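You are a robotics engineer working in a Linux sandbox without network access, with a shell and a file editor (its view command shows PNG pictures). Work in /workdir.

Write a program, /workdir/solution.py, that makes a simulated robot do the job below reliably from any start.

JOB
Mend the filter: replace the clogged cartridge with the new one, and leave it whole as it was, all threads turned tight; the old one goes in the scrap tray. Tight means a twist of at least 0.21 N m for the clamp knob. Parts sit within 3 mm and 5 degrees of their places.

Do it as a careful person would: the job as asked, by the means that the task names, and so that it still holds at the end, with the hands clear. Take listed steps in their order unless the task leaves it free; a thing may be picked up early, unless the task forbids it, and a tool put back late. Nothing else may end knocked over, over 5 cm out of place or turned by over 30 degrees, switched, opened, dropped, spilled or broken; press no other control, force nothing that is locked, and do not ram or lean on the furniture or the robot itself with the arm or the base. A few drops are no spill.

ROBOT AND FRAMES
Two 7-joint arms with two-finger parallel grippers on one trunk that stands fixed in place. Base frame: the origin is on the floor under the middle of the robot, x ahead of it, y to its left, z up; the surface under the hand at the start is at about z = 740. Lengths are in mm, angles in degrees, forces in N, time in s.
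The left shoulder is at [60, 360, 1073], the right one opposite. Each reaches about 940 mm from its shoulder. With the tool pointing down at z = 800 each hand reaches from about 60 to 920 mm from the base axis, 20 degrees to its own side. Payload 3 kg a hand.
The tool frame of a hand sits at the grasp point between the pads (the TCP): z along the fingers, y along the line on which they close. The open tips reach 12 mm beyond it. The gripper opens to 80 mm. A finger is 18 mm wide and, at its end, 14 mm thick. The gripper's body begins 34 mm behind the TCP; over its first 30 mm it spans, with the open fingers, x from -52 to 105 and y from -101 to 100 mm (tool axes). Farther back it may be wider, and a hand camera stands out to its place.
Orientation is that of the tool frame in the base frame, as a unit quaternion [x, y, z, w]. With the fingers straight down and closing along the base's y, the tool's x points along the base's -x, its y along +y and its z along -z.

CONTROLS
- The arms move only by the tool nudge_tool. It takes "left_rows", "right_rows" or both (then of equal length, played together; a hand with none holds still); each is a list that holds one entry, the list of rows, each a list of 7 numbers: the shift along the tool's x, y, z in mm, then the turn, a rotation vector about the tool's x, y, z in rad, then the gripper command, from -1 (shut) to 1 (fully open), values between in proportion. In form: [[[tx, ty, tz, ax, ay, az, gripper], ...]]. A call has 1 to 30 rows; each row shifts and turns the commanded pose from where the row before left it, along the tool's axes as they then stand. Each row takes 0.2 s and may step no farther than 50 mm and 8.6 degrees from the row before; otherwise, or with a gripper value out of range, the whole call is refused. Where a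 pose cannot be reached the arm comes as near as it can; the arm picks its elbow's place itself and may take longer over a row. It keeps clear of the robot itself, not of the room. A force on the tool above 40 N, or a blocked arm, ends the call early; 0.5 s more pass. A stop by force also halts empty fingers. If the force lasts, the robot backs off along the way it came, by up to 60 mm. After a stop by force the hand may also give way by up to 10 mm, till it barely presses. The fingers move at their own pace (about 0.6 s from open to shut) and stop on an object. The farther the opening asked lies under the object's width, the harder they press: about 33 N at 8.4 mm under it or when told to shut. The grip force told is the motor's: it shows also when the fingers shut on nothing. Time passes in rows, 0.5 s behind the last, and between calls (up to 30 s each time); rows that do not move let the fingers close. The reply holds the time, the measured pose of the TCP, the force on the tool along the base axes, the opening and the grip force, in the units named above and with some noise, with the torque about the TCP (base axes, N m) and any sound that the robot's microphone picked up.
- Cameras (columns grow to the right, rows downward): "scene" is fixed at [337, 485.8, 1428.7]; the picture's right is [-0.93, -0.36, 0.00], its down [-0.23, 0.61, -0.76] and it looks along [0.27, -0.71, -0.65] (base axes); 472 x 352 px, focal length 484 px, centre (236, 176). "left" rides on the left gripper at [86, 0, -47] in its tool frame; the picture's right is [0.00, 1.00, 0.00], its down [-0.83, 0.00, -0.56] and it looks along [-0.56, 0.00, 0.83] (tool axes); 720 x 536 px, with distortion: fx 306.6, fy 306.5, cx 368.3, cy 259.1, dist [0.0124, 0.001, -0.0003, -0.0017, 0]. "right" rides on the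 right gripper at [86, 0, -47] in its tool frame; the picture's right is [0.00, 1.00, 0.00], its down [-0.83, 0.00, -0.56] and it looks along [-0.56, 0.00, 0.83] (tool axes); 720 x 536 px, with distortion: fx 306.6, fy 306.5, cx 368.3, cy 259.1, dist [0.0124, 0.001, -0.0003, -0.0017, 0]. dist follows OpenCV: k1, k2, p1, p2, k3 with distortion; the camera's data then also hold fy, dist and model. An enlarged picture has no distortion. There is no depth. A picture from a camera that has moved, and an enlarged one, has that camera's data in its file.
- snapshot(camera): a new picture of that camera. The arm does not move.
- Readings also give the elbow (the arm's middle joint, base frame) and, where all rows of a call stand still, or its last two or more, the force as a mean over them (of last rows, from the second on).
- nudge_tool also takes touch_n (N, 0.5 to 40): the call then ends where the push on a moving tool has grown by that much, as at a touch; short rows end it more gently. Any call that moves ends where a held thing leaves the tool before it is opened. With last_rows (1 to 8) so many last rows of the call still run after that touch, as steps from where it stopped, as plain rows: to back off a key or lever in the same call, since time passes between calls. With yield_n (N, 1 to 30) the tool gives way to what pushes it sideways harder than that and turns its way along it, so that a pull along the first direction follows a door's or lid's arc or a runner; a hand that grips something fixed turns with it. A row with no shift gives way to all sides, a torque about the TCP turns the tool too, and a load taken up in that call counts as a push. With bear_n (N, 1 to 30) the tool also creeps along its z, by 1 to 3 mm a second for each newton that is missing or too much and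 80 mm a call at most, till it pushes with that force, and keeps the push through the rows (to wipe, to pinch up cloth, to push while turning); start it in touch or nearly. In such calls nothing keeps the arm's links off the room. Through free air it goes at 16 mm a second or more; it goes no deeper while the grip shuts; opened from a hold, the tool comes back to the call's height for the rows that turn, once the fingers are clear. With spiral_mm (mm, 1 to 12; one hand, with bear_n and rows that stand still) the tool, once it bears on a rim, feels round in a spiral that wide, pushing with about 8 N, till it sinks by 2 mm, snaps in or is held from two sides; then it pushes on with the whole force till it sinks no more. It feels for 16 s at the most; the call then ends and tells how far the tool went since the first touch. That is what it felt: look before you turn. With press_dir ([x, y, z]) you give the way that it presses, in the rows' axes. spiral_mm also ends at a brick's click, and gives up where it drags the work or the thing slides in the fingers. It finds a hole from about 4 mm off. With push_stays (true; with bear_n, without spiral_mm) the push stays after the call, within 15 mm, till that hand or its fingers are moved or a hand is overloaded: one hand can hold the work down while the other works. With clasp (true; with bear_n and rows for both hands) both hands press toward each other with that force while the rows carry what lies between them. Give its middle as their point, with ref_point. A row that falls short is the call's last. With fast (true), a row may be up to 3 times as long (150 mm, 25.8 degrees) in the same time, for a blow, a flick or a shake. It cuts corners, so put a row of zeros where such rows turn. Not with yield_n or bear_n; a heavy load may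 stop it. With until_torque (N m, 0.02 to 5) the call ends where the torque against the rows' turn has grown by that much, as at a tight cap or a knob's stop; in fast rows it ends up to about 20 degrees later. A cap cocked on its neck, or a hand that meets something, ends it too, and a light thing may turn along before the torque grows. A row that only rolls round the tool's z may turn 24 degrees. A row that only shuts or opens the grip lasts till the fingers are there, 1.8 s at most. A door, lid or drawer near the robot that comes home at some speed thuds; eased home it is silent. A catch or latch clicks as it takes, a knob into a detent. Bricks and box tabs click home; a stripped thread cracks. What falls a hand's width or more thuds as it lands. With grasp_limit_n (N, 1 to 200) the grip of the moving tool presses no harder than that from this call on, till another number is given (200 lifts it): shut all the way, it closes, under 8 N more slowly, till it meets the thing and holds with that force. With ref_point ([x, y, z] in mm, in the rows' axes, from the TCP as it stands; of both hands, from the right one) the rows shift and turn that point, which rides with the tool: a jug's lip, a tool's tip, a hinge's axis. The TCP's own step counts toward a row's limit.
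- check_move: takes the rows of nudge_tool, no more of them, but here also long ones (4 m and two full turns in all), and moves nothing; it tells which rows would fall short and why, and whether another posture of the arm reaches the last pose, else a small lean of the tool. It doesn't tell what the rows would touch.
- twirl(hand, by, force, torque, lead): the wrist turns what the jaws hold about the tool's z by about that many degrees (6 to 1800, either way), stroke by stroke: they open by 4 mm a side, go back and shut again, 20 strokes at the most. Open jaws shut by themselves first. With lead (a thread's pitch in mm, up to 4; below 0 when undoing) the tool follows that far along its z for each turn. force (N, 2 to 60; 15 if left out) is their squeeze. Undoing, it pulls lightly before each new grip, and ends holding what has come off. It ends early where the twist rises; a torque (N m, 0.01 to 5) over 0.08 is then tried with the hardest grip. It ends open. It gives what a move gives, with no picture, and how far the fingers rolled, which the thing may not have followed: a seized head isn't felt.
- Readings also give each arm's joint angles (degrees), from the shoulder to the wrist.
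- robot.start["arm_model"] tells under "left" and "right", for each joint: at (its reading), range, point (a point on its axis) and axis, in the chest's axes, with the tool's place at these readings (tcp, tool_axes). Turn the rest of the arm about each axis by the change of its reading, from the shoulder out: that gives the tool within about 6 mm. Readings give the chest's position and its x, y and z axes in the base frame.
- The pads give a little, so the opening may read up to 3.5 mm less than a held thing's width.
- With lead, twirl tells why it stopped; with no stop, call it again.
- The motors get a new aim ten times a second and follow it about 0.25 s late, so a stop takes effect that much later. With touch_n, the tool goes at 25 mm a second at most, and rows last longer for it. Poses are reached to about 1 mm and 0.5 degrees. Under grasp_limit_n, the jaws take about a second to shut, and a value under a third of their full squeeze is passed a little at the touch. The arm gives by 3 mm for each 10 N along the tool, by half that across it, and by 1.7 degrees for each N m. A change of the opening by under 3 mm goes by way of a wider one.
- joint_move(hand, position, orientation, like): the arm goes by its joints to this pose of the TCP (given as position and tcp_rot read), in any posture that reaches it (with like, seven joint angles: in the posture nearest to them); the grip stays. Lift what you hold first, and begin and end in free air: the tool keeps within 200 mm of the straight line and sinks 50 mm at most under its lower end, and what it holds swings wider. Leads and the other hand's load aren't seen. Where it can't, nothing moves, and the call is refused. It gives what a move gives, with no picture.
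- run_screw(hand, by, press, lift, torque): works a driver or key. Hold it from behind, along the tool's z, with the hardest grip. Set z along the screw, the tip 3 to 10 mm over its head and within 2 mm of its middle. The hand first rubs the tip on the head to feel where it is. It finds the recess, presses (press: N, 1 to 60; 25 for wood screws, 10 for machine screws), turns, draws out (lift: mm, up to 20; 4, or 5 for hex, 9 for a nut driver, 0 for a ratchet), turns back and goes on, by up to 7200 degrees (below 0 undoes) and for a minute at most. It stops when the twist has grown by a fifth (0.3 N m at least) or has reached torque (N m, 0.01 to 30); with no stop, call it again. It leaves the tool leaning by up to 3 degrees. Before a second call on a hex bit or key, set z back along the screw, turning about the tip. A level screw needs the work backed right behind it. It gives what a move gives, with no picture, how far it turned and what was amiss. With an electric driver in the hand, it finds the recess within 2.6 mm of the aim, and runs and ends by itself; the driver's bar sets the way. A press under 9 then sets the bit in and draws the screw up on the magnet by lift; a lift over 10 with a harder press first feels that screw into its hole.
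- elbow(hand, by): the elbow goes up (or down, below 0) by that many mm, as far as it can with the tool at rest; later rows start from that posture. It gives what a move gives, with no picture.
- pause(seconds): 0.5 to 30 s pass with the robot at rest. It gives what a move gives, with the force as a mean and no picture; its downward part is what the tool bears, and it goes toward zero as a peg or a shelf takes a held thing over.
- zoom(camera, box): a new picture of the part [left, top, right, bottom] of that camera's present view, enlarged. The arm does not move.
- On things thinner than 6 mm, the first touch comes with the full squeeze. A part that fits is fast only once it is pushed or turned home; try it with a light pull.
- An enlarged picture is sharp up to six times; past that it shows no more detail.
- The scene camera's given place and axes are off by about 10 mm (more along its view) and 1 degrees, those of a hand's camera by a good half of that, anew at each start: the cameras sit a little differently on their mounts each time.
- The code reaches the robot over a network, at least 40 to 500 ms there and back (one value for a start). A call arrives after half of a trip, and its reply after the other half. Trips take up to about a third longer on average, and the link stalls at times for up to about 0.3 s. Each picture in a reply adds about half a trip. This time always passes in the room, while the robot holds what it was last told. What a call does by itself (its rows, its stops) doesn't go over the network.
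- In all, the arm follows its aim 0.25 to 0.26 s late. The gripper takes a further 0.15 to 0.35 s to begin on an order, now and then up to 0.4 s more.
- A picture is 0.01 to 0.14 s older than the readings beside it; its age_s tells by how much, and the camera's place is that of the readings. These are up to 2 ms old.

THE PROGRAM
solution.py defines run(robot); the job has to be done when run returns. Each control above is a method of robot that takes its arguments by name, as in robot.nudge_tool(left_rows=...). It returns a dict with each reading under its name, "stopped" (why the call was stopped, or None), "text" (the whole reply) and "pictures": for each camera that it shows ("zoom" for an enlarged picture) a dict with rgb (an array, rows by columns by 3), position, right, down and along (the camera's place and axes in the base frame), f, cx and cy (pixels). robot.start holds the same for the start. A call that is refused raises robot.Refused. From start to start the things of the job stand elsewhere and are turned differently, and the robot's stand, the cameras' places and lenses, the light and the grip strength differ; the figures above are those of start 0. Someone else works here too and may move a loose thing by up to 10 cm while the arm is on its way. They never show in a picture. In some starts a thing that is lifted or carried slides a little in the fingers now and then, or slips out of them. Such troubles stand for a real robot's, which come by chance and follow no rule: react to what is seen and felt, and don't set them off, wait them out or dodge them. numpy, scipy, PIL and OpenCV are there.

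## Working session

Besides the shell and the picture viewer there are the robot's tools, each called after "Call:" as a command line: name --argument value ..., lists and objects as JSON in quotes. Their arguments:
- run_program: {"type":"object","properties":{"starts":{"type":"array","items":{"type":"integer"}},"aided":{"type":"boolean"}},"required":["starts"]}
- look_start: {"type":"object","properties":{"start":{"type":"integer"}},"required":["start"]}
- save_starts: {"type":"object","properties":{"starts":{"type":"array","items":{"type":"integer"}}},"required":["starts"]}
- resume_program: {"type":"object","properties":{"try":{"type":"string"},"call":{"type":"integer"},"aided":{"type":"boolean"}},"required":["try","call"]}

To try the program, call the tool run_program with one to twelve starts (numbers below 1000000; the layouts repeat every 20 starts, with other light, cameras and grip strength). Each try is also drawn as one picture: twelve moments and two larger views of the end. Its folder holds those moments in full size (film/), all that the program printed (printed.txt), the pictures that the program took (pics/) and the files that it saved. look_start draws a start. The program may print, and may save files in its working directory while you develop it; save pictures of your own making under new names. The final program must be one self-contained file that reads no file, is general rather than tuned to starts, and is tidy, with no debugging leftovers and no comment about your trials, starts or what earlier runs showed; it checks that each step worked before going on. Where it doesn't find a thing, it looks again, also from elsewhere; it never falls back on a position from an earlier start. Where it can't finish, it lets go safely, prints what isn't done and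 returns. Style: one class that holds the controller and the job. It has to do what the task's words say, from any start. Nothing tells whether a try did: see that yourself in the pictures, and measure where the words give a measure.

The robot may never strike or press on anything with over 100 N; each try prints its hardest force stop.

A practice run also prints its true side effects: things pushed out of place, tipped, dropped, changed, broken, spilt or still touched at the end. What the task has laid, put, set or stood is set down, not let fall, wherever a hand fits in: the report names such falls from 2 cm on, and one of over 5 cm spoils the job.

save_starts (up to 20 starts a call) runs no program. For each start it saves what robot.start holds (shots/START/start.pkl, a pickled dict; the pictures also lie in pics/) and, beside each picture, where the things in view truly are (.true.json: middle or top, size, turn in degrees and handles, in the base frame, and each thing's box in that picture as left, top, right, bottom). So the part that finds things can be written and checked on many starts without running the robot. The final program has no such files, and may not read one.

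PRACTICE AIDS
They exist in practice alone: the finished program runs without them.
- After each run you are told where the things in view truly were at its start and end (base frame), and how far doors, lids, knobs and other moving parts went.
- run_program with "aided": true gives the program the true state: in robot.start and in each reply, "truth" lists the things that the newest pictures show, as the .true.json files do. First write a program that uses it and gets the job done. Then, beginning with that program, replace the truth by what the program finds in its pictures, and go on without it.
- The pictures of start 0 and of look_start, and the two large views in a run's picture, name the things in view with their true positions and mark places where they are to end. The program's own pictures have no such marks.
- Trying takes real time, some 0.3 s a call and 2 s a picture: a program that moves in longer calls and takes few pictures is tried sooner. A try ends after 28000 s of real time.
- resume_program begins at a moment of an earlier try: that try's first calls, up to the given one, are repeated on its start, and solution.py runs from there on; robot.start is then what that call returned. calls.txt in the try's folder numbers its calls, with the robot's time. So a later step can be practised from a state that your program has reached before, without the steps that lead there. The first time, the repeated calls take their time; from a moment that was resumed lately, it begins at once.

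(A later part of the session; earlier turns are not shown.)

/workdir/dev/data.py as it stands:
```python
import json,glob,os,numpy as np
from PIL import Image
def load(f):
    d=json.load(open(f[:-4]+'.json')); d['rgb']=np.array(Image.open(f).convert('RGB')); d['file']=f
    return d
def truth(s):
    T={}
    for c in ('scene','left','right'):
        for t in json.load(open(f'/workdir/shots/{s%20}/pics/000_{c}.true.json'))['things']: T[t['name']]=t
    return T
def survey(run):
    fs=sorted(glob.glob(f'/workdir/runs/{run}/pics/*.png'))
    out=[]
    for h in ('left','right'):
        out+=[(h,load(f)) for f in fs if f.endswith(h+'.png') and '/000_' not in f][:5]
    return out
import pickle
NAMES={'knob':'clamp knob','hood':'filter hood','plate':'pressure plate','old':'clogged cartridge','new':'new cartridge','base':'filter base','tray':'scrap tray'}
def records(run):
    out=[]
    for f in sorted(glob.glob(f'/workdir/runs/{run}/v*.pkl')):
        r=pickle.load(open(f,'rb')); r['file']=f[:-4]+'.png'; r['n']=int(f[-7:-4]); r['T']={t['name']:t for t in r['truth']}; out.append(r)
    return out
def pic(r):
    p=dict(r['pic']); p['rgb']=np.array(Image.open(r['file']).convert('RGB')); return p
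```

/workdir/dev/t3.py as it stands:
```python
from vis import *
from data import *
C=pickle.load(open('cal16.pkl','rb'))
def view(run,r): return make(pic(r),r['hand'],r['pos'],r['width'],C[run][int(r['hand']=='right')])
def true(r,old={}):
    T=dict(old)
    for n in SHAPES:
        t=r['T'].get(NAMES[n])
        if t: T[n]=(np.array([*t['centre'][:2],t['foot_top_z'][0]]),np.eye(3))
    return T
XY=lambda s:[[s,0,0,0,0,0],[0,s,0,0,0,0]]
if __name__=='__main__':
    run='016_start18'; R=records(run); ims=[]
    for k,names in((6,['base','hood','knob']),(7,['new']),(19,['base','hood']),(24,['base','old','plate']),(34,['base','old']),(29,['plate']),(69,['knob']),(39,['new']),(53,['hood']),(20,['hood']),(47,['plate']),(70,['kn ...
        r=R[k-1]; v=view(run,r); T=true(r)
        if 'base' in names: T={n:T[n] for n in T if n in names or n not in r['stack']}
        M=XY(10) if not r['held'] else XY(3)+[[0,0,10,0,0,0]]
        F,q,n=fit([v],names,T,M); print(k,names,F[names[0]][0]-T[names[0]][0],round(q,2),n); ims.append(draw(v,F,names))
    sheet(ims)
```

```bash
cd /workdir/dev && sed -n 470,960p final.py
```

```text
            offsets = np.rint(span * grid @ slopes[some].T).astype(int)
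            score = field[some, np.clip(offsets + reach + 1, 0, 2 * reach + 2)].sum(1)
            score -= 0.02 * len(some) * ((amounts + span * grid) ** 2).sum(1)
            amounts = amounts + span * grid[score.argmax()]
        for slack in (1.5, 0.8, 0.6):
            slopes, contrast, peaks = measure(4)
            if len(slopes) < 30:
                return group, 0.0
            each = np.arange(len(slopes))
            best = (peaks[:, 1:-1] / (1 + np.arange(-3, 4) ** 2 / 4)).argmax(1) + 1
            before, top, after = (contrast[each, best + k] for k in (-1, 0, 1))
            bend = np.minimum(before - 2 * top + after, -1e-6)
            offsets = best - 4 + np.clip((before - after) / (2 * bend), -0.5, 0.5)
            change = np.zeros(len(moves))
            for _ in range(5):
                weights = peaks[each, best] ** 2 / (1 + ((offsets - slopes @ change) / slack) ** 2)
                change = np.linalg.solve((slopes.T * weights) @ slopes + 4 * np.eye(len(moves)),
                                         (slopes.T * weights) @ offsets - 4 * amounts)
            amounts = amounts + change
        borne_out = (np.abs(offsets - slopes @ change) < 1.2) & (peaks[each, best] > 0.4)
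        tight = (np.abs(offsets - slopes @ change) < 0.6) & (peaks[each, best] > 0.4)
        self.stats = (tight.mean(), (peaks > 0.4).mean() * 2.4, np.percentile(np.linalg.norm(slopes[:,:2]/np.linalg.norm(moves[:2],axis=1),axis=1),80), len(slopes))
        return moved(), borne_out.mean()

    def insides(self, name, foot, axes):
        """Points within a part."""
        points = [0.75 * radius * self.level(bearing) + (low + share * (high - low)) * UP
                  for radius, low, high in PARTS[name]["solids"][:3]
                  for share in (0.2, 0.8) for bearing in np.arange(0, 360, 45) + 40 * share]
        return foot + np.array(points) @ axes.T

    def match(self, views, group, moves):
        """Fit a group and check its colours. Give the group, and its merit or 0 if it isn't there."""
        if list(group) == ["knob"]:
            foot, axes = group["knob"]
            moves = np.vstack([moves, self.moves(turn=(0, 0, 12), axes=axes)])
            fits = [self.fit(views, {"knob": (foot, axes @ self.turn(spin * UP))}, moves)
                    for spin in (0, 20, 40)]
            group, share = max(fits, key=lambda fit: fit[1])
        else:
            group, share = self.fit(views, group, moves)
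        hits = shown = 0
        for (name, pose), view in itertools.product(group.items(), views):
            points, others = self.insides(name, *pose), {**self.things, **group}
            del others[name]
            points = points[~self.hidden(points, view["eye"], others)]
            more = self.votes([view], points, PARTS[name]["colours"])
            hits, shown = hits + more[0].sum(), shown + more[1].sum()
        coloured = hits / max(shown, 8)
        self.last = share, coloured, shown
        return group, share * coloured if share > 0.42 and coloured > 0.55 else 0.0

    # ------------------------------------------------------------------ finding things

    def floor(self, point):
        """The height on which a thing stands at this point."""
        inside = self.tray and np.abs((point - self.tray[0]) @ self.tray[1])[:2].max() < TRAY_HALF
        return TABLE + (TRAY_FLOOR if inside else 0)

    def detect(self, views, group):
        """Search the bench for a group that is given standing at x = y = 0. Give it with its merit."""
        names = ["hood"] if "hood" in group else group
        inside = np.vstack([self.insides(name, *group[name]) for name in names])
        colours = {colour for name in names for colour in PARTS[name]["colours"]}
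        radius = max(solid[0] for name in group for solid in PARTS[name]["solids"])
        around = (radius + 15) * self.level(np.arange(0, 360, 30)) + TABLE * UP
        open_cells = self.bench > (-70 if self.room is None else 5)
        for name, (foot, _) in self.things.items():
            if name not in group and foot[2] < TABLE + 50:
                open_cells &= np.hypot(*(GRID - foot)[..., :2].T).T > 25
        score = np.zeros(open_cells.shape)
        for points, hues, weight in ((inside, colours, 1.0), (around, ["bench", "red"], 0.5)):
            hits, shown = self.votes(views, GRID[open_cells][:, None] + points, hues)
            score[open_cells] += weight * hits.sum(1) / (shown.sum(1) + len(points) / 2)
        score = ndimage.gaussian_filter(score, 0.7)
        peaks = (score == ndimage.maximum_filter(score, 7)) & (score > 0.45)
        found = [(group, 0.0)]
        for cell in GRID[peaks][np.argsort(-score[peaks])[:6]]:
            place = cell + (self.floor(cell) - TABLE) * UP
            there = {name: (foot + place, axes) for name, (foot, axes) in group.items()}
            found.append(self.match(views, there, self.moves((14, 14, 0))))
        return max(found, key=lambda candidate: candidate[1])

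    def locate(self, name, views):
        """Find a part in the views, where it was or else anywhere. Tell whether it shows."""
        names = ["base", *self.stack] if name == "base" or name in self.stack else [name]
        group = {each: self.things[each] for each in names}
        found, merit = self.match(views, group, self.moves((10, 10, 0)))
        if not merit:
            shift = TABLE * UP - group[names[0]][0]
            found, merit = self.detect(views, {each: (foot + shift, np.eye(3))
                                               for each, (foot, _) in group.items()})
        if merit:
            self.things.update(found)
        return merit > 0

    def locate_tray(self, views):
        hits, shown = self.votes(views, GRID + (TABLE + TRAY_RIM - 4) * UP, ["red"])
        red = ndimage.binary_closing((hits > shown / 2) & (self.bench > -90), iterations=2)
        labels, count = ndimage.label(ndimage.binary_opening(red))
        for label in range(1, count + 1):
            middle, sides, turn = cv2.minAreaRect(np.float32(GRID[labels == label][:, :2]))
            if np.abs(np.array(sides) + CELL - 2 * TRAY_HALF).max() < 22:
                self.tray = np.r_[middle, TABLE], self.turn(turn * UP)
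                return True
        return False

    def search(self, name):
        """Look over the bench from one lookout after another till the thing shows."""
        for hand in (self.hand, self.other(self.hand)):
            self.work_with(hand)
            for lookout in LOOKOUTS:
                self.go_high(hand, lookout)
                views = [self.look(hand)]
                if self.locate_tray(views) if name == "tray" else self.locate(name, views):
                    return
        raise RuntimeError(f"the {name} is nowhere to be seen")

    def on_rod(self, name, view, height):
        """Tell whether a part sits on the filter at this height, and note where."""
        place = self.things["base"][0] + height * UP
        group, merit = self.match([view], {name: (place, np.eye(3))}, self.moves((3, 3, 4)))
        there = merit > 0 and np.abs(group[name][0] - place).max() < 2.5
        if there:
            self.things[name] = np.r_[group[name][0][:2], place[2]], group[name][1]
        return there

    def measure_load(self, view):
        """Measure where the held part sits in the fingers, in which it may have slid."""
        name, foot, axes = self.held
        point, tool = self.pose(self.hand)
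        group = {name: (point + tool @ foot, tool @ axes)}
        group, _ = self.fit([view], group, self.moves((0, 0, 28)))
        group, merit = self.match([view], group, self.moves((4, 3, 5), axes=tool))
        if not merit:
            raise RuntimeError(f"the {name} doesn't sit in the fingers as it should")
        self.things.update(group)
        self.held = name, tool.T @ (group[name][0] - point), tool.T @ group[name][1]

    def survey(self):
        """Calibrate the cameras, find the filter, the cartridge and the tray, and map the bench."""
        shots = []
        for hand in SIDE:
            self.go_high(hand, REST)
        for hand in SIDE:
            self.work_with(hand)
            for lookout in LOOKOUTS:
                self.go_high(hand, lookout)
                shots.append(self.snap(hand))
        self.calibrate(shots)
        views = [self.develop(shot) for shot in shots]
        self.map_bench(views)
        self.stack, self.things = ["old", "plate", "hood", "knob"], {}
        for names in (["base", *self.stack], ["new"]):
            self.things.update({name: ((TABLE + (PARTS[name]["seat"] if name != "new" else 0)) * UP,
                                       np.eye(3)) for name in names})
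            if not any(self.locate(names[0], some) for some in (views, views[5:], views[:5])):
                self.search(names[0])
        if not self.locate_tray(views):
            self.search("tray")
        self.map_room()

    # ------------------------------------------------------------------ room to move

    @staticmethod
    def distances(cells):
        """Distance to the edge of a region, negative outside it."""
        return CELL * (ndimage.distance_transform_edt(cells) - ndimage.distance_transform_edt(~cells))

    @staticmethod
    def on_map(distances, points):
        index = np.rint((points[..., :2] - GRID[0, 0, :2]) / CELL).astype(int)
        index = np.clip(index, 0, np.array(distances.shape) - 1)
        return distances[index[..., 0], index[..., 1]]

    def map_bench(self, views):
        """Learn the bench's colour in each camera, and map where the bench lies bare."""
        top = GRID + TABLE * UP
        ahead = top[(np.abs(GRID[..., 0] - 570) < 90) & (np.abs(GRID[..., 1]) < 300)]
        for hand in SIDE:
            tones = np.vstack([self.sample(view["tone"], self.project(view, ahead))
                               for view in views if view["hand"] == hand])
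            tones = tones[np.isfinite(tones[:, 0])]
            tone = np.median(tones, axis=0)
            for _ in range(5):
                unlike = np.linalg.norm((tones - tone) * [0.2, 1, 1], axis=1)
                tone = tones[unlike <= max(0.12, unlike.min())].mean(0)
            self.bench_tone[hand] = tone
        hits, shown = self.votes(views, top, ["bench"])
        bare = ndimage.binary_closing((hits >= 2) & (hits > 0.3 * shown), iterations=2)
        labels, _ = ndimage.label(ndimage.binary_opening(bare, iterations=3))
        self.bench = self.distances(labels == np.bincount(labels.ravel(), labels.ravel() > 0).argmax())

    def map_room(self):
        """Add to the bench the places of the job's things, and the open air before it."""
        bare = (self.bench > 0) | (np.abs((GRID - self.tray[0]) @ self.tray[1])[..., :2].max(2) < 80)
        for name in ("base", "new"):
            away = np.linalg.norm((GRID - self.things[name][0])[..., :2], axis=2)
            bare |= away < PARTS[name]["solids"][0][0] + 15
        bare = ndimage.binary_closing(bare, iterations=2)
        hull = np.zeros(bare.shape, np.uint8)
        cv2.fillConvexPoly(hull, cv2.convexHull(cv2.findNonZero(np.uint8(bare))), 1)
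        front = hull.argmax(0)
        near = hull.any(0) & (front < np.median(front[hull.any(0)]) + 12)
        before = near & (np.arange(len(hull))[:, None] < front + 5)
        # Narrow bays are only things with the bench's colour on them.
        self.room = self.distances(self.distances(self.distances(bare | before) > 35) > -35)
        self.bench = self.distances(bare & (self.room > 0))

    def body(self, opening):
        """Balls (x, y, z, radius) in the tool's frame that stand for the hand and the wrist."""
        balls = [(x, side * (opening / 2 + out), z, 0) for x in (-9, 9) for side in (-1, 1)
                 for out, z in ((0, 12), (14, 12), (22, -10), (40, -34))]
        for box in ([(-22, 22), (-101, 101), (-34, -34)], [(-32, 32), (-101, 101), (-112, -64)],
                    [(-53, -53), (-45, 45), (-89, -51)], [(73, 109), (-14, 14), (-80, -54)]):
            sides = [np.linspace(low, high, int((high - low) / 17 + 1.9)) for low, high in box]
            balls += [(*corner, 0) for corner in itertools.product(*sides)]
        return np.array(balls + [(0, 0, -125, 45), (0, 0, -165, 48), (0, 0, -207, 55)])

    def clearance(self, body, pose, ignore=()):
        """The least distance from a body at this pose to the things on and about the bench."""
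        points = pose[:3] + body[:, :3] @ self.frame(*pose[3:]).T
        rim = self.level(np.arange(0, 360, 9))
        rim = self.tray[0] + 54 * (rim / np.abs(rim).max(1, keepdims=True)) @ self.tray[1].T
        posts = [(x, y, 7, TABLE + TRAY_RIM) for x, y, _ in rim]
        for name, (foot, axes) in self.things.items():
            if name not in ignore and not (self.held and name == self.held[0]):
                rise, lean = abs(axes[2, 2]), np.hypot(*axes[:2, 2])
                for radius, low, high in PARTS[name]["solids"]:
                    x, y, z = foot + axes[:, 2] * (low + high) / 2
                    posts.append((x, y, np.hypot(radius, lean * (high - low) / 2),
                                  z + rise * (high - low) / 2 + lean * radius))
        posts = np.array(posts)
        beside = np.linalg.norm(points[:, None, :2] - posts[:, :2], axis=2) - posts[:, 2]
        known = np.maximum(beside, points[:, 2:] - posts[:, 3]).min(1)
        # Tall foreign things stand back from the edges of their feet and their tables.
        foreign = self.on_map(self.room, points) + np.clip((points[:, 2] - TABLE) / 3, 0, 60)
        return (np.minimum(known, np.maximum(foreign, points[:, 2] - HIGH + 20)) - body[:, 3]).min()

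    def best_yaw(self, hand, point, name):
        """The yaw with most room for a grip on the part at this point, and that room."""
        body, ignore = self.body(PARTS[name]["width"] + 18), [name]
        if np.hypot(*(point - self.things["base"][0])[:2]) < 10:
            ignore += ["base", *self.stack]
        yaws = self.middle_yaw(hand, point) + np.arange(-135, 136, 15)
        room = np.array([self.clearance(body, np.r_[point, yaw, 0], ignore) for yaw in yaws])
        best = np.argmax(np.minimum(room, 30) - 0.03 * np.abs(yaws))
        return yaws[best], room[best]

    def free_spot(self, name, hands):
        """A roomy place near the filter that these hands reach."""
        base, cells = self.things["base"][0], GRID[::3, ::3].reshape(-1, 3)
        room = np.minimum(self.on_map(self.bench, cells),
                          np.abs((cells - self.tray[0]) @ self.tray[1])[:, :2].max(1) - TRAY_HALF)
        for each, (foot, _) in self.things.items():
            if each != name:
                away = np.hypot(*(cells - foot)[:, :2].T) - PARTS[each]["solids"][0][0]
                room = np.minimum(room, away)
        room -= max(solid[0] for solid in PARTS[name]["solids"])
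        merit = np.minimum(room, 60) - 0.12 * np.hypot(*(cells - base)[:, :2].T)
        usable = (room > 20) & np.all([self.reaches(hand, cells.T + [[15], [0], [0]])
                                       for hand in hands], axis=0)
        if not usable.any():
            raise RuntimeError(f"there is no room to put the {name} down")
        spots = cells[usable][np.argsort(-merit[usable])[:25]] + TABLE * UP
        gaps = [self.best_yaw(self.hand, spot + PARTS[name]["grip"] * UP, name)[1] for spot in spots]
        return spots[np.argmax(np.sort(merit[usable])[::-1][:25] + 2 * np.minimum(gaps, 25))]

    # ------------------------------------------------------------------ moving parts

    def take(self, name, goal=None):
        """Pick a part up, if possible with a hand that also reaches the goal."""
        part = PARTS[name]
        for _ in range(5):
            foot = self.things[name][0]
            hand = max(SIDE, key=lambda hand: (
                self.reaches(hand, foot), goal is None or self.reaches(hand, goal),
                hand == self.hand))
            self.work_with(hand)
            self.opening[hand] = min(80, part["width"] + 18)
            self.travel(foot, self.best_yaw(hand, foot + part["grip"] * UP, name)[0])
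            if not self.locate(name, [self.look(hand)]):
                self.search(name)
            elif np.linalg.norm(self.things[name][0] - foot) < 12:
                break
        else:
            raise RuntimeError(f"the {name} isn't where it seemed to be")
        point = self.things[name][0] + part["grip"] * UP
        self.move(hand, np.r_[point[:2], self.aim[hand][0][2]])
        self.feel(hand, point)
        found, merit = self.match([self.look(hand)], {name: self.things[name]}, self.moves((5, 5, 0)))
        if not merit:
            raise RuntimeError(f"the {name} isn't between the fingers")
        foot, axes = found[name]
        self.settle(hand, foot + part["grip"] * UP, 0.6)
        self.grip(hand, name)
        point, tool = self.pose(hand)
        if name in self.stack:
            if self.move(hand, self.over(hand, point[2] + 8), 1.5, touch_n=3):
                self.move(hand, self.over(hand, point[2]), 2)
                raise RuntimeError(f"the {name} is stuck")
            self.stack.remove(name)
        self.held = name, tool.T @ (foot - point), tool.T @ axes
        self.move(hand, self.over(hand, CLEAR + part["grip"]), 12)
        self.look(hand)

    def load_offset(self):
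        """From the foot of the held part to the TCP."""
        return -self.pose(self.hand)[1] @ self.held[1]

    def release(self, view_from=True):
        name, self.held = self.held[0], None
        self.jaws(self.hand, PARTS[name]["width"] + 16)
        self.move(self.hand, self.over(self.hand, CLEAR + 12), 12)

    def put(self, spot):
        """Set the held part down, and see that it stands."""
        hand, name = self.hand, self.held[0]
        self.travel(spot, self.best_yaw(hand, spot + PARTS[name]["grip"] * UP, name)[0])
        height = spot[2] + self.load_offset()[2]
        if not self.move(hand, self.over(hand, height + 7), 5, touch_n=3):
            self.move(hand, self.over(hand, height - 5), 1.5, touch_n=3)
        self.look(hand)
        foot, axes = self.things[name]
        if abs(foot[2] - spot[2]) > 5:
            raise RuntimeError(f"the {name} didn't get down")
        self.things[name] = np.r_[foot[:2], spot[2]], axes
        self.release()
        if not self.locate(name, [self.look(hand)]):
            raise RuntimeError(f"the {name} doesn't stand where it was put")

    def park(self):
        """Set the held part down where it can be fetched for the filter again."""
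        base = self.things["base"][0]
        hands = {self.hand} if self.reaches(self.hand, base) else SIDE
        self.put(self.free_spot(self.held[0], hands))

    def fetch(self, name, goal):
        """Take a part for a goal, passing it over the bench if no one hand reaches both."""
        self.take(name, goal)
        if not self.reaches(self.hand, goal):
            self.put(self.free_spot(name, SIDE))
            self.take(name, goal)

    def rest_height(self, name):
        return PARTS[name]["seat"] + (THREAD if name == "knob" else 0)

    def thread_on(self):
        """Lower the held part over the rod till it rests, feeling about if it catches."""
        hand, name = self.hand, self.held[0]
        for _ in range(4):
            base = self.things["base"][0]
            self.travel(base, self.best_yaw(hand, base + CLEAR * UP - TABLE * UP, name)[0])
            if not self.locate("base", [self.look(hand)]):
                raise RuntimeError("the filter isn't where it was")
            if np.linalg.norm(self.things["base"][0] - base) < 12:
                break
        entry = self.things["base"][0] + PARTS[name]["entry"] * UP + self.load_offset()
        self.settle(hand, np.r_[entry[:2], self.pose(hand)[0][2]], 0.7)
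        self.feel(hand, self.over(hand, entry[2]))
        for aside in ((0, 0), (0, 0), (1, 0), (-1, 0), (0, 1), (0, -1),
                      (1.5, 1.5), (-1.5, 1.5), (-1.5, -1.5), (1.5, -1.5)):
            if not self.locate("base", [self.look(hand)]):
                raise RuntimeError("the filter isn't where it was")
            foot = self.things["base"][0] + self.load_offset()
            entry = foot + PARTS[name]["entry"] * UP + self.aim[hand][1] @ [*aside, 0]
            if np.hypot(*(entry - self.pose(hand)[0])[:2]) > 5:
                raise RuntimeError("the filter has been moved")
            self.settle(hand, entry)
            seat = foot[2] + self.rest_height(name)
            self.move(hand, self.over(hand, seat - 4), 1.5, touch_n=3)
            if self.pose(hand)[0][2] < seat + 2.5:
                return
            self.move(hand, self.over(hand, entry[2]), 3)
        raise RuntimeError(f"the {name} doesn't go onto the rod")

    # ------------------------------------------------------------------ the thread

    def hold_poses(self, bearing):
        """The poses by which a level hand comes in at this bearing to the ring of the base."""
        ahead = self.level(bearing)
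        ring = self.things["base"][0] + 54 * UP - 8 * ahead
        return [np.r_[ring - back * ahead + up * UP, bearing + 180, HOLD_TILT]
                for back, up in ((50, 270), (50, 70), (20, 20), (0, 0))]

    def plan_hold(self):
        """Choose the hand and the bearing with most room that the arms can reach."""
        base, plans = self.things["base"][0], []
        body = np.vstack([self.body(80), [(88, 0, -207, 68)]])
        for hand, aside in itertools.product(SIDE, range(25, 96, 5)):
            if self.reaches(self.other(hand), base):
                bearing = self.azimuth(hand, base) - SIDE[hand] * aside
                room = min(self.clearance(body, pose, ["base", *self.stack])
                           for pose in self.hold_poses(bearing)[1:])
                failed = sum(hand == h and abs(bearing - b) < 12 for h, b in self.tried_holds)
                plans.append((min(room, 15) - 0.1 * abs(aside - 60) - 10 * failed, hand, bearing))
        for _, hand, bearing in sorted(plans, reverse=True):
            poses = [self.aimed(hand)]
            for pose in self.hold_poses(bearing):
                poses += list(self.waypoints(hand, poses[-1], pose, 100, 15))
            rows = [[*map(float, row[:6]), 1.0] for row in self.rows(hand, poses[1:])]
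            if "short" not in self.call("check_move", **{hand + "_rows": [rows]})["text"]:
                return hand, bearing
        raise RuntimeError("neither hand can get at the base")

    def hold_base(self):
        """Grip the base from the side, and bring the other hand's open fingers round the knob."""
        for hand in SIDE:
            self.go_high(hand, REST)
        helper, bearing = self.plan_hold()
        self.tried_holds.append((helper, bearing))
        self.hand, self.opening[helper] = self.other(helper), 80
        above, before = self.hold_poses(bearing)[:2]
        self.move(helper, above)
        self.helper = helper, [above]
        self.feel(helper, before)
        self.helper = helper, [before, above]
        base = self.things["base"][0]
        if not self.locate("base", [self.look(helper)]):
            raise RuntimeError("the filter isn't where it was")
        if np.linalg.norm(self.things["base"][0] - base) > 8:
            raise RuntimeError("the filter has been moved")
        near, ring = self.hold_poses(bearing)[2:]
        self.feel(helper, near)
        self.feel(helper, ring, 3)
        self.settle(helper, ring[:3], 0.6)
        self.grip(helper, "base")
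        self.tried_holds.pop()

    def reach_knob(self, way):
        """Put the open fingers round the knob, with the wrist wound back for a stroke that way."""
        hand, places = self.hand, []
        yaw = self.middle_yaw(hand, self.things["knob"][0]) + way * STROKE / 2
        self.opening[hand] = 40
        self.travel(self.things["knob"][0], yaw - way * 180)
        # Seen from opposite sides, what is left of the camera's error cancels.
        for side in (yaw - way * 180, yaw):
            self.move(hand, [*self.aim[hand][0], side])
            if not self.locate("base", [self.look(hand)]):
                raise RuntimeError("the knob doesn't show")
            places.append(self.things["knob"][0])
        point = np.mean(places, axis=0) + PARTS["knob"]["grip"] * UP
        self.settle(hand, np.r_[point[:2], self.pose(hand)[0][2]], 0.7)
        self.feel(hand, self.over(hand, point[2]), 3)
        self.settle(hand, point)
        self.grip(hand, "knob")

    def regrip(self, angle):
        self.play(self.hand, [[0] * 6 + [40], *self.roll(angle, 23.9, 40), [0] * 7])
        if abs(self.read(self.hand, "width") - PARTS["knob"]["width"]) > 4:
            raise RuntimeError("the fingers lost the knob")

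    def knob_caught(self, point):
        """Pull lightly on the knob and go back to the point. Tell whether the thread holds it."""
        caught = self.move(self.hand, self.over(self.hand, point[2] + 4), 1, touch_n=3)
        self.move(self.hand, point, 2)
        return caught

    def twist(self):
        """The mean torque about the vertical on the working hand."""
        return np.mean([self.call("pause", seconds=0.5)[self.hand + "_torque"][2] for _ in range(4)])

    def leave_knob(self, height):
        """Let go of knob and base, and see that the knob sits at this height."""
        self.jaws(self.hand, 40)
        self.move(self.hand, self.over(self.hand, CLEAR + 20), 8)
        view = self.look(self.hand)
        there = self.locate("base", [view]) and self.on_rod("knob", view, height)
        self.free_base()
        if not there:
            raise RuntimeError("the knob isn't at the height where it should be")

    def free_base(self):
        hand, way = self.helper
        self.go_high(self.other(hand), REST)
        self.jaws(hand, 80)
        for pose, step in zip(way, (10, 25)):
            self.move(hand, pose, step)
        self.helper = None
        self.go_high(hand, REST)

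    # ------------------------------------------------------------------ the steps

    def unscrew(self):
        """Turn the knob off its thread and leave it resting on the rod."""
        self.hold_base()
        self.reach_knob(-1)
        top = TABLE + self.rest_height("knob") + PARTS["knob"]["grip"]
        for stroke in range(1, 22):
            lead = PITCH if self.aim[self.hand][0][2] < top else 0
            self.play(self.hand, self.roll(-STROKE, 23.9, lead=lead))
```

```bash
cd /workdir/dev && sed -n 960,1075p final.py; echo ------; cat off.py; echo ------; cat off2.py; echo -----; cat off3.py; echo ----; cat off4.py
```

```text
            self.play(self.hand, self.roll(-STROKE, 23.9, lead=lead))
            if (stroke % 4 == 0 or not lead) and not self.knob_caught(self.aim[self.hand][0]):
                return self.leave_knob(self.rest_height("knob"))
            self.regrip(STROKE)
        raise RuntimeError("the knob doesn't come off its thread")

    def remove(self, name):
        """Take a part off the filter and stand it on the bench."""
        if name in self.stack:
            self.take(name)
            self.park()

    def scrap(self):
        """Stand the clogged cartridge in the tray."""
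        self.fetch("old", self.tray[0])
        for _ in range(3):
            middle = self.tray[0]
            point = middle + (TRAY_FLOOR + PARTS["old"]["grip"]) * UP
            self.travel(middle, self.best_yaw(self.hand, point, "old")[0])
            if not self.locate_tray([self.look(self.hand)]):
                self.park()
                self.search("tray")
                raise RuntimeError("the tray has been moved")
            if np.linalg.norm(self.tray[0] - middle) < 15:
                break
        self.put(self.tray[0] + TRAY_FLOOR * UP)
        if np.linalg.norm(self.things["old"][0] - self.tray[0]) > 35:
            raise RuntimeError("the clogged cartridge isn't in the tray")

    def mount(self, name):
        """Put a part on the filter and see that it sits."""
        if name not in self.stack:
            self.fetch(name, self.things["base"][0])
            self.thread_on()
            self.release()
            view = self.look(self.hand)
            if not (self.locate("base", [view]) and self.on_rod(name, view, self.rest_height(name))):
                raise RuntimeError(f"the {name} doesn't sit on the filter")
            self.stack.append(name)

    def tighten(self):
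        """Start the knob on its thread, run it down and turn it tight."""
        self.hold_base()
        self.reach_knob(1)
        hand, caught = self.hand, False
        for _ in range(21):
            point = self.aim[hand][0]
            if caught:
                seated = self.play(hand, self.roll(STROKE, 12, lead=PITCH), until_torque=0.12)
            else:
                seated = self.play(hand, self.roll(STROKE, 12), bear_n=5, until_torque=0.12)
                caught = seated or self.knob_caught(point - PITCH * STROKE / 360 * UP)
            yaw = self.middle_yaw(hand, point) + STROKE / 2
            self.regrip(-60 * round((yaw - self.aimed(hand)[3] + 60) % 360 / 60 - 1))
            if seated and self.wring():
                return self.leave_knob(PARTS["knob"]["seat"])
        raise RuntimeError("the knob doesn't get tight")

    def wring(self):
        """Turn the seated knob on in small steps. Tell whether it got tight."""
        turned = 0
        while turned < 120:
            twist = self.twist()
            if twist > TIGHT:
                return True
            step = np.clip((TIGHT - twist) * 50, 3, 10)
            self.play(self.hand, self.roll(step, 3))
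            turned += step
        self.regrip(-120)
        return False

    def let_go(self):
        """After a mishap: leave nothing in the hands, and get them clear of the work."""
        self.call("pause", seconds=1.5)
        hand = self.hand
        self.aim[hand] = self.pose(hand)
        if self.held and self.read(hand, "width") > PARTS[self.held[0]]["width"] - 5:
            self.park()
        self.held = None
        self.jaws(hand, 40 if self.helper else self.read(hand, "width") + 16 * (self.opening[hand] == 0))
        if self.aim[hand][0][2] < CLEAR + 12:
            self.move(hand, self.over(hand, CLEAR + 12), 10)
        if self.helper:
            self.free_base()

    def attempt(self, step, *arguments):
        for tries_left in range(5, -1, -1):
            try:
                return step(*arguments)
            except RuntimeError:
                self.let_go()
                if not tries_left:
                    raise

    def run(self):
        steps = [("finding the things", self.survey), ("undoing the knob", self.unscrew),
                 *[(f"taking off the {name}", self.remove, name) for name in ("knob", "hood", "plate")],
                 ("scrapping the clogged cartridge", self.scrap),
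                 ("fitting the new cartridge", self.mount, "new"),
                 *[(f"putting back the {name}", self.mount, name) for name in ("plate", "hood", "knob")],
                 ("tightening the knob", self.tighten)]
        for index, (_, step, *arguments) in enumerate(steps):
            try:
                self.attempt(step, *arguments)
            except RuntimeError as trouble:
                print(f"Gave up: {trouble}. Not done: {', '.join(left[0] for left in steps[index:])}.")
                return
        print("The filter is mended.")


def run(robot):
    FilterMender(robot).run()
------
import sys,time,importlib,pickle,os
from final import *
import data
from data import NAMES,records,pic,truth
np.set_printoptions(precision=1,suppress=True,linewidth=170)
def toolpose(p):
    R=np.c_[p['right'],p['down'],p['along']]; Rc=np.array([[0,-.829,-.559],[1,0,0],[0,-.559,.829]]); Rt=Rotation.from_matrix(R@Rc.T).as_matrix()
    return np.array(p['position'])-Rt@[86,0,-47],Rt
class Fake:
    Refused=KeyError
    start=pickle.load(open('/workdir/shots/0/start.pkl','rb'))
class Off(FilterMender):
    def __init__(s,queue): super().__init__(Fake()); s.queue=list(queue); s.searched=[]
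    def go_high(s,*a): pass
    def search(s,n): s.searched.append(n)
    def call(s,name,**k):
        if name=='snapshot':
            h,p,pose,w=s.queue.pop(0); s.state=dict(s.state); s.state.update({h+'_position':pose[0],h+'_tcp_rot':Rotation.from_matrix(pose[1]).as_quat(),h+'_width':w})
            return dict(pictures={h:p})
        return dict(text='')
    def view(s,r): s.queue=[(r['hand'],pic(r),r['pos'],r['width'])]; return s.develop(s.snap(r['hand']))
RUNS=[f'013_start{s}' for s in range(12)]+['015_start12','015_start13','016_start14','016_start16','016_start17','016_start18','016_start19','014_start1','016_start8']
def shots(run):
    if run.startswith('013'): return [(h,p,toolpose(p),80) for h,p in data.survey(run)]
    return [(r['hand'],pic(r),r['pos'],r['width']) for r in records(run) if r['tag']=='survey']
def surveyed(run,fresh=False):
    f=f'/tmp/sv_{run}.pkl'; m=Off([])
    if fresh or not os.path.exists(f):
        m=Off(shots(run)); m.survey(); pickle.dump({k:v for k,v in m.__dict__.items() if k not in('robot','state')},open(f,'wb'))
    m.__dict__.update(pickle.load(open(f,'rb'))); return m
def px(p): return tuple(int(v) for v in((700-p[1])*0.4,(1000-p[0])*0.4))
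def mapimg(m):
    im=np.zeros(m.room.shape+(3,),np.uint8); im[m.room>0]=(90,90,90); im[m.bench>0]=(200,150,100)
    im=cv2.resize(im[::-1,::-1],None,fx=2,fy=2,interpolation=cv2.INTER_NEAREST)
    for n in('base','new'): cv2.circle(im,px(m.things[n][0]),int(PARTS[n]['solids'][0][0]*.4),(255,255,255),-1)
    cv2.polylines(im,[np.array([px(m.tray[0]+m.tray[1]@[a*60,b*60,0]) for a,b in((1,1),(1,-1),(-1,-1),(-1,1))])],True,(0,0,255),2)
    return im
if __name__=='__main__':
    ims=[]
    for run in RUNS[:20]:
        t=time.time(); m=surveyed(run,'f' in sys.argv); s=int(run.split('start')[1]); T=truth(s)
        for r in (records(run)[:10] if not run.startswith('013') else []): T.update(r['T'])
        e=[(m.things[n][0] if n!='tray' else m.tray[0])[:2]-T[NAMES[n]]['centre'][:2] if NAMES[n] in T else None for n in('base','new','tray')]
        m.aim={h:(np.array([420,400*SIDE[h],1150.]),m.frame(0)) for h in SIDE}
        h,b=m.plan_hold(); body=np.vstack([m.body(80),[(88,0,-207,68)]]); P=m.hold_poses(b); c=min(m.clearance(body,p,['base',*m.stack]) for p in P[1:])
        print(run,*e,m.searched,m.things['base'][0][:2],h,round(b),round(abs(b-m.azimuth(h,m.things['base'][0]))),'clear',round(c),round(time.time()-t,1))
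        im=mapimg(m)
        for q in body: cv2.circle(im,px(P[-1][:3]+m.frame(*P[-1][3:])@q[:3]),int(q[3]*.4),(0,255,0),1)
        cv2.putText(im,run,(5,20),0,0.6,(0,255,255),1); ims.append(im[30:-10,40:-40])
    cv2.imwrite('m.png',np.vstack([np.hstack(ims[i:i+4]) for i in range(0,20,4)]))
def draw(m,v,group,size=380):
    im=np.nan_to_num(v['rgb']); im=np.clip(im*110/np.median(im[im>0]),0,255).astype(np.uint8)[...,::-1]
    S=3; im=cv2.resize(im,None,fx=S,fy=S,interpolation=cv2.INTER_CUBIC); U=[]
    for n in group:
        P,T=m.outline(n,*group[n],v['eye']); P=P[~m.hidden(P,v['eye'],{**m.things,**group})]; uv=(m.project(v,P)+0.5)*S-0.5; U.append(uv)
        for q in np.clip(uv,-99,9999): cv2.circle(im,tuple(np.rint(q).astype(int).tolist()),2,(0,255,0),-1)
    U=np.clip(np.vstack(U),0,im.shape[1::-1]); c=(U.min(0)+U.max(0))/2; s=int((U.max(0)-U.min(0)).max()*1.2+20)
    return cv2.resize(cv2.getRectSubPix(im,(s,s),tuple(map(float,np.clip(c,0,np.array(im.shape[1::-1])-1)))),(size,size),interpolation=cv2.INTER_AREA)
def sheet(ims,cols=4,out='m.png'):
    ims=ims+[ims[0]*0]*(-len(ims)%cols); cv2.imwrite(out,np.vstack([np.hstack(ims[i:i+cols]) for i in range(0,len(ims),cols)]))
------
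from off import *
from collections import defaultdict
D=[];S=defaultdict(list); I=np.eye(3)
for run in sys.argv[1:]:
    m=surveyed(run); T={}
    for r in records(run):
        for n in PARTS:
            t=r['T'].get(NAMES[n])
            if t: T[n]=(np.array([*t['centre'][:2],t['foot_top_z'][0]]),I)
        if 'fy' not in r['pic'] or r['n']%2 or any(t.get('tilt',0)>3 for t in r['T'].values() if t['name'] in NAMES.values()): continue
        v=m.view(r); m.stack=list(r['stack']); m.held=None
        for n in m.stack:
            if n!='knob': T[n]=(T['base'][0]+PARTS[n]['seat']*UP,I)
        for n in PARTS:
            if n not in T: continue
            m.things=dict(T); ontable=T[n][0][2]<746
            names=['base',*m.stack] if n=='base' else [n]
            if ontable:
                P=m.insides(n,*T[n]); vis=(np.isfinite(m.sample(v['rgb'],m.project(v,P))[:,0])&~m.hidden(P,v['eye'],{k:T[k] for k in T if k not in names})).mean()
                g,a=m.match([v],{k:(T[k][0]+[4,-5,0],I) for k in names},m.moves((10,10,0))); ea=np.linalg.norm(g[n][0]-T[n][0])
                g,f=m.match([v],{k:(T[k][0]+[-22,20,0],I) for k in names},m.moves((10,10,0))); ef=np.linalg.norm(g[n][0]-T[n][0])
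                if f and ef>4: print('NEARFALSE',run,r['n'],n,round(f,2),round(ef))
            g,b=m.detect([v],{k:(T[k][0]-T[n][0]+740*UP,I) for k in names}); eb=np.linalg.norm(g[n][0]-T[n][0])
            if b: m.match([v],g,m.moves((1,1,0))); D.append((run,r['n'],n,eb<5,ontable,*m.last,*m.stats))
            if ontable and vis>0.9:
                S[n].append((a,ea,b,eb))
                if not a or ea>3 or not b or eb>3: print('MISS',run,r['n'],r['tag'],n,round(a,2),round(ea,1),round(b,2),round(eb,1))
            elif 0: print('FALSE',run,r['n'],r['tag'],n,round(b,2),g[n][0])
for n,e in S.items(): e=np.array(e); print(n,len(e),'merit',np.percentile(e[:,0],[5,25,50]).round(2).tolist(),'err',np.percentile(e[:,1],[50,90]))
pickle.dump(D,open('/tmp/D_'+sys.argv[1],'wb'))
-----
import pickle,glob,numpy as np
np.set_printoptions(precision=2,suppress=True,linewidth=170)
D=sum([pickle.load(open(f,'rb')) for f in glob.glob('/tmp/D_*')],[])
print('share col shown tight dens pxmm n')
for n in('base','new','old','plate','hood','knob'):
    a=np.array([d[5:] for d in D if d[2]==n and d[3]]); print(n,'true',len(a),np.percentile(a,10,axis=0),np.percentile(a,50,axis=0))
    F=[d for d in D if d[2]==n and not d[3]]; F.sort(key=lambda d:-d[5]*d[6]); print('  false',len(F))
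    for d in F[:3]: print('    ',d[0][4:],d[1],d[4],np.array(d[5:]))
----
from off import *
I=np.eye(3); ims=[]
for run,ks in(('016_start14',(22,34,64)),('016_start17',(22,50,56,64)),('016_start18',(36,))):
    m=surveyed(run); T={}
    for r in records(run):
        for n in PARTS:
            t=r['T'].get(NAMES[n])
            if t: T[n]=(np.array([*t['centre'][:2],t['foot_top_z'][0]]),I)
        if r['n'] in ks:
            for n in r['stack']: T[n]=(T['base'][0]+PARTS[n]['seat']*UP,I)
            m.things=T; v=m.view(r); g,a=m.match([v],{k:(T[k][0]+[4,-5,0],I) for k in['base',*r['stack']]},m.moves((10,10,0))); print(run,r['n'],r['hand'],np.round(m.last,2).tolist(),g['base'][0]-T['base'][0]); ims.append(draw(m,v,g))
sheet(ims)
```

```bash
cd /workdir/dev && cat core.py; cat short.sh; ls /workdir /workdir/runs; grep -rl check_move /workdir/runs/*/calls.txt | head
```

```text
import cv2,time
T0=time.time()
import numpy as np
from scipy import ndimage
from scipy.optimize import least_squares
from scipy.spatial.transform import Rotation
np.set_printoptions(precision=2,suppress=True,linewidth=160)

SIDE = {"left": 1, "right": -1}
TABLE = 740.0

LOG=open('log.txt','w',buffering=1)
def log(*a): print(*a,file=LOG)
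class Core:
    def __init__(self, robot):
        self.robot = robot
        self.state = robot.start
        self.aim = {}
        self.jaws = {}
        for hand in SIDE:
            self.sync(hand)
            self.jaws[hand] = -1.0 if self.state[hand+'_grasp_force']>5 else min(1.0,self.state[hand+'_width']/40-1)

    @staticmethod
    def frame(yaw, tilt=0.0):
        return Rotation.from_euler("ZY", [yaw, 180 - tilt], degrees=True).as_matrix()

    def read(self, hand, name):
        return np.array(self.state[f"{hand}_{name}"], float)

    def pose(self, hand):
        return self.read(hand, "position"), Rotation.from_quat(self.read(hand, "tcp_rot")).as_matrix()

    def sync(self, hand):
        self.aim[hand] = self.pose(hand)

    def call(self, name, **arguments):
        reply = getattr(self.robot, name)(**arguments)
        if "left_position" in reply:
            self.state = reply
        return reply

    @staticmethod
    def angles(axes):
        yaw = np.degrees(np.arctan2(-axes[0, 1], axes[1, 1]))
        return yaw, np.degrees(np.arctan2(-axes[2, 0], -axes[2, 2]))

    @staticmethod
    def azimuth(hand, point):
        return np.degrees(np.arctan2(point[1] - SIDE[hand] * 360, point[0] - 60))

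    def unwrap(self, hand, point, yaw, tilt):
        middle = self.azimuth(hand, point) - SIDE[hand] * (45 if tilt > -60 else -120)
        return middle + (yaw - middle + 180) % 360 - 180

    def show(s,h,tag=''):
        r=s.state; p,R=s.pose(h)
        ex=[l[:110] for l in r['text'].split('\n') if not l.startswith(('left_','right_','chest','clock','left joints','right joints','stops so far'))]
        log(tag,'t',r['clock'],'W',int(time.time()-T0),h[0],p,'yt',np.array(s.angles(R)).round(1),'F',r.get(h+'_mean force',r[h+'_wrist_force']),'T',r[h+'_torque'],'w',r[h+'_width'],r[h+'_grasp_force'],'j',np.round(r[h+'_joint angles']).astype(int),ex or '')

    def play(self, hand, rows, **options):
        for first in range(0, len(rows), 30):
            batch = []
            for row in rows[first:first + 30]:
                if len(row)>6: self.jaws[hand]=float(np.clip(row[6]/40-1,-1,1))
                batch.append([*map(float, row[:6]), self.jaws[hand]])
            reply = self.call("nudge_tool", **{hand + "_rows": [batch]}, **options)
            point, axes = self.aim[hand]
            for row in batch:
                point, axes = point + axes @ row[:3], axes @ Rotation.from_rotvec(row[3:6]).as_matrix()
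            self.aim[hand] = point, axes
            short = "out of reach" in reply["text"]
            if reply["stopped"] or short or "bear_n" in options:
                self.sync(hand)
            if reply["stopped"] or short:
                return reply["stopped"] or "out of reach"
        return None

    def move(self, hand, point, yaw=None, tilt=None, step=40.0, rest=0, **options):
        if np.linalg.norm(self.aim[hand][0]-self.pose(hand)[0])>7: log('RESYNC'); self.sync(hand)
        start, axes = self.aim[hand]
        yaw0, tilt0 = self.angles(axes)
        yaw, tilt = yaw0 if yaw is None else yaw, tilt0 if tilt is None else tilt
        first = np.r_[start, self.unwrap(hand, start, yaw0, tilt0), tilt0]
        last = np.r_[point, self.unwrap(hand, point, yaw, tilt), tilt]
        count = int(max(np.linalg.norm((last - first)[:3]) / step, np.linalg.norm((last - first)[3:]) / 7.5)) + 1
        rows = []
        for way in np.linspace(first, last, count + 1)[1:]:
            turned = self.frame(*way[3:])
            rows.append(np.r_[axes.T @ (way[:3] - start), Rotation.from_matrix(axes.T @ turned).as_rotvec()])
            start, axes = way[:3], turned
        r=self.play(hand, rows + [np.zeros(6)] * rest, **options)
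        self.show(hand,f'->{np.round(point,1)}')
        return r

    def jaw(self, hand, width, **options):
        self.jaws[hand] = float(np.clip(width / 40 - 1, -1, 1))
        r=self.play(hand, [np.zeros(6)], **options)
        self.show(hand,'jaw')
        return r
sed -E "s/np.float64//g; s/\('(filter ba|scrap)[^)]*\), //g; s/\.0\b//g; s/ T \[[^]]*\]//; s/  +/ /g; s/the force on the tool changed by as much as was asked.*/TOUCH/" | cut -c1-${1:-250}
/workdir:
dev
pics
runs
shots
solution.py
start0

/workdir/runs:
002_start0
003_start0
004_start0
005_start0
005_start2
005_start7
006_start0
007_start0
008_start0
009_start0
010_start0
011_start0
012_start0
013_start0
013_start1
013_start10
013_start11
013_start2
013_start3
013_start4
013_start5
013_start6
013_start7
013_start8
013_start9
014_start1
015_start12
015_start13
016_start14
016_start16
016_start17
016_start18
016_start19
016_start8
```

```bash
cd /workdir/dev && cat data.py; cat t5.py; python3 - <<'E'
from off import *
for run in ('016_start14','016_start17'):
    print(run,[(r['n'],r['hand'][0],r['tag'],len(r['stack'])) for r in records(run)])
E
```

```text
import json,glob,os,numpy as np
from PIL import Image
def load(f):
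    d=json.load(open(f[:-4]+'.json')); d['rgb']=np.array(Image.open(f).convert('RGB')); d['file']=f
    return d
def truth(s):
    T={}
    for c in ('scene','left','right'):
        for t in json.load(open(f'/workdir/shots/{s%20}/pics/000_{c}.true.json'))['things']: T[t['name']]=t
    return T
def survey(run):
    fs=sorted(glob.glob(f'/workdir/runs/{run}/pics/*.png'))
    out=[]
    for h in ('left','right'):
        out+=[(h,load(f)) for f in fs if f.endswith(h+'.png') and '/000_' not in f][:5]
    return out
import pickle
NAMES={'knob':'clamp knob','hood':'filter hood','plate':'pressure plate','old':'clogged cartridge','new':'new cartridge','base':'filter base','tray':'scrap tray'}
def records(run):
    out=[]
    for f in sorted(glob.glob(f'/workdir/runs/{run}/v*.pkl')):
        r=pickle.load(open(f,'rb')); r['file']=f[:-4]+'.png'; r['n']=int(f[-7:-4]); r['T']={t['name']:t for t in r['truth']}; out.append(r)
    return out
def pic(r):
    p=dict(r['pic']); p['rgb']=np.array(Image.open(r['file']).convert('RGB')); return p
from t3 import *
from collections import defaultdict
SPIN=[[0,0,0,0,0,30]]
D=defaultdict(list)
for run in ['015_start12','015_start13','016_start17','016_start18']:
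    T={}
    for r in records(run):
        T=true(r,T); tag=r['tag'].split()
        if tag[0] not in('find','near','held','aim','mounted','left','knob') or len(tag)<2 or 'fy' not in r['pic'] or (run[-2:]=='18' and r['hand']=='left'): continue
        n='knob' if tag[0]=='knob' else tag[1]
        if NAMES[n] not in r['T'] or r['T'][NAMES[n]]['tilt']>3: continue
        v=view(run,r); Rt=r['pos'][1]
        for m in r['stack']: T[m]=(T['base'][0]+UP*SEAT[m],np.eye(3))
        for m in (['base']+r['stack'] if n in r['stack'] else [n]):
            if m in('old','plate','new') and 'hood' in r['stack'] and m in r['stack']: continue
            F,q,c=fit([v],[m],T,XY(3)+([[0,0,3,0,0,0]] if r['held']==m else [])+(SPIN if m=='knob' else []))
            if q<0.4: continue
            P,t,I=contour(m,*F[m],v['eye'],ids=True); uv=project(v,P); ok=~hidden(P,v['eye'],F)&np.isfinite(sample(v['rgb'],uv)[:,0]); P,t,I,uv=P[ok],t[ok],I[ok],uv[ok]
            t=unit(project(v,P+.1*t)-uv); nn=t[:,::-1]*[1,-1]; s=np.arange(-4,4.01,0.25)[:,None]
            line=np.mean([sample(v['rgb'],(uv+k*t)[:,None]+s*nn[:,None]) for k in(-1,0,1)],0)
            g=np.nan_to_num(np.linalg.norm(line[:,8:]-line[:,:-8],axis=2)/(np.nanmean(line,axis=(1,2))+10)[:,None]); off=g.argmax(1)*0.25-3
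            rad=unit((P-F[m][0])*[1,1,0]); J=np.stack([((project(v,P+.01*d)-uv)*nn).sum(1)*100 for d in(rad,UP)],1)
            for i in range(len(P)): D[m,*I[i]].append((*J[i],off[i],g[i].max()))
for k,e in sorted(D.items()):
    e=np.array(e); ok=(e[:,3]>0.08)&(abs(e[:,2])<2.9); J,o=e[ok,:2],e[ok,2]; d=np.zeros(2)
    for i in range(20): w=1/(1+((o-J@d)/0.5)**2); d=np.linalg.solve(J.T@(J*w[:,None])+np.eye(2),J.T@(w*o))
    print(k[0],k[1],k[2],len(e),'dr,dz',d,'inl',round((abs(o-J@d)<0.8).sum()/len(e),2),'g',np.median(e[:,3]).round(2))
016_start14 [(1, 'l', 'survey', 4), (2, 'l', 'survey', 4), (3, 'l', 'survey', 4), (4, 'l', 'survey', 4), (5, 'l', 'survey', 4), (6, 'r', 'survey', 4), (7, 'r', 'survey', 4), (8, 'r', 'survey', 4), (9, 'r', 'survey', 4), (10, 'r', 'survey', 4), (11, 'r', 'helper', 4), (12, 'l', 'knob on', 4), (13, 'l', 'knob on', 4), (14, 'l', 'knob off', 3), (15, 'l', 'held', 3), (16, 'l', 'over knob', 3), (17, 'l', 'left knob', 3), (18, 'l', 'find hood', 3), (19, 'l', 'near hood', 3), (20, 'l', 'held hood', 2), (21, 'l', 'over hood', 2), (22, 'l', 'left hood', 2), (23, 'l', 'find plate', 2), (24, 'l', 'near plate', 2), (25, 'l', 'held plate', 1), (26, 'l', 'over plate', 1), (27, 'l', 'left plate', 1), (28, 'l', 'find old', 1), (29, 'l', 'near old', 1), (30, 'l', 'held old', 0), (31, 'l', 'over old', 0), (32, 'l', 'left old', 0), (33, 'l', 'find new', 0), (34, 'l', 'near new', 0), (35, 'l', 'held new', 0), (36, 'l', 'aim new', 0), (37, 'l', 'aim new', 0), (38, 'l', 'down new', 0), (39, 'l', 'mounted new', 1), (40, 'l', 'find plate', 1), (41, 'l', 'near plate', 1), (42, 'l', 'held plate', 1), (43, 'l', 'aim plate', 1), (44, 'l', 'aim plate', 1), (45, 'l', 'down plate', 1), (46, 'l', 'lost', 1), (47, 'l', 'search plate', 1), (48, 'l', 'find plate', 1), (49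, 'l', 'near plate', 1), (50, 'l', 'lost', 1), (51, 'l', 'search plate', 1), (52, 'l', 'find plate', 1), (53, 'l', 'near plate', 1), (54, 'l', 'lost', 1), (55, 'l', 'search plate', 1), (56, 'l', 'find hood', 1), (57, 'l', 'near hood', 1), (58, 'l', 'held hood', 1), (59, 'l', 'aim hood', 1), (60, 'l', 'aim hood', 1), (61, 'l', 'down hood', 1), (62, 'l', 'mounted hood', 2), (63, 'l', 'helper', 2), (64, 'r', 'lost', 2), (65, 'r', 'search knob', 2), (66, 'r', 'lost', 2), (67, 'r', 'search knob', 2), (68, 'r', 'lost', 2), (69, 'r', 'search knob', 2), (70, 'r', 'start', 2), (71, 'r', 'seated', 2), (72, 'r', 'done', 2)]
016_start17 [(1, 'l', 'survey', 4), (2, 'l', 'survey', 4), (3, 'l', 'survey', 4), (4, 'l', 'survey', 4), (5, 'l', 'survey', 4), (6, 'r', 'survey', 4), (7, 'r', 'survey', 4), (8, 'r', 'survey', 4), (9, 'r', 'survey', 4), (10, 'r', 'survey', 4), (11, 'r', 'helper', 4), (12, 'l', 'knob on', 4), (13, 'l', 'knob on', 4), (14, 'l', 'knob off', 3), (15, 'l', 'held', 3), (16, 'l', 'over knob', 3), (17, 'l', 'left knob', 3), (18, 'l', 'find hood', 3), (19, 'l', 'near hood', 3), (20, 'l', 'held hood', 2), (21, 'l', 'over hood', 2), (22, 'l', 'left hood', 2), (23, 'l', 'find plate', 2), (24, 'l', 'near plate', 2), (25, 'l', 'held plate', 1), (26, 'l', 'over plate', 1), (27, 'l', 'left plate', 1), (28, 'l', 'find old', 1), (29, 'l', 'near old', 1), (30, 'l', 'held old', 0), (31, 'l', 'over old', 0), (32, 'l', 'left old', 0), (33, 'l', 'find new', 0), (34, 'l', 'near new', 0), (35, 'l', 'held new', 0), (36, 'l', 'aim new', 0), (37, 'l', 'aim new', 0), (38, 'l', 'down new', 0), (39, 'l', 'lost', 0), (40, 'l', 'search new', 0), (41, 'l', 'find new', 0), (42, 'l', 'find new', 0), (43, 'l', 'near new', 0), (44, 'l', 'held new', 0), (45, 'l', 'aim new', 0), (46, 'l', 'aim new', 0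), (47, 'l', 'down new', 0), (48, 'l', 'mounted new', 1), (49, 'l', 'find plate', 1), (50, 'l', 'near plate', 1), (51, 'l', 'held plate', 1), (52, 'l', 'aim plate', 1), (53, 'l', 'aim plate', 1), (54, 'l', 'down plate', 1), (55, 'l', 'mounted plate', 2), (56, 'l', 'find hood', 2), (57, 'l', 'near hood', 2), (58, 'l', 'held hood', 2), (59, 'l', 'aim hood', 2), (60, 'l', 'aim hood', 2), (61, 'l', 'down hood', 2), (62, 'l', 'mounted hood', 3), (63, 'l', 'helper', 3), (64, 'r', 'lost', 3), (65, 'r', 'search knob', 3), (66, 'r', 'lost', 3), (67, 'r', 'search knob', 3), (68, 'r', 'lost', 3), (69, 'r', 'search knob', 3), (70, 'r', 'start', 3), (71, 'r', 'seated', 3), (72, 'r', 'done', 3)]
```

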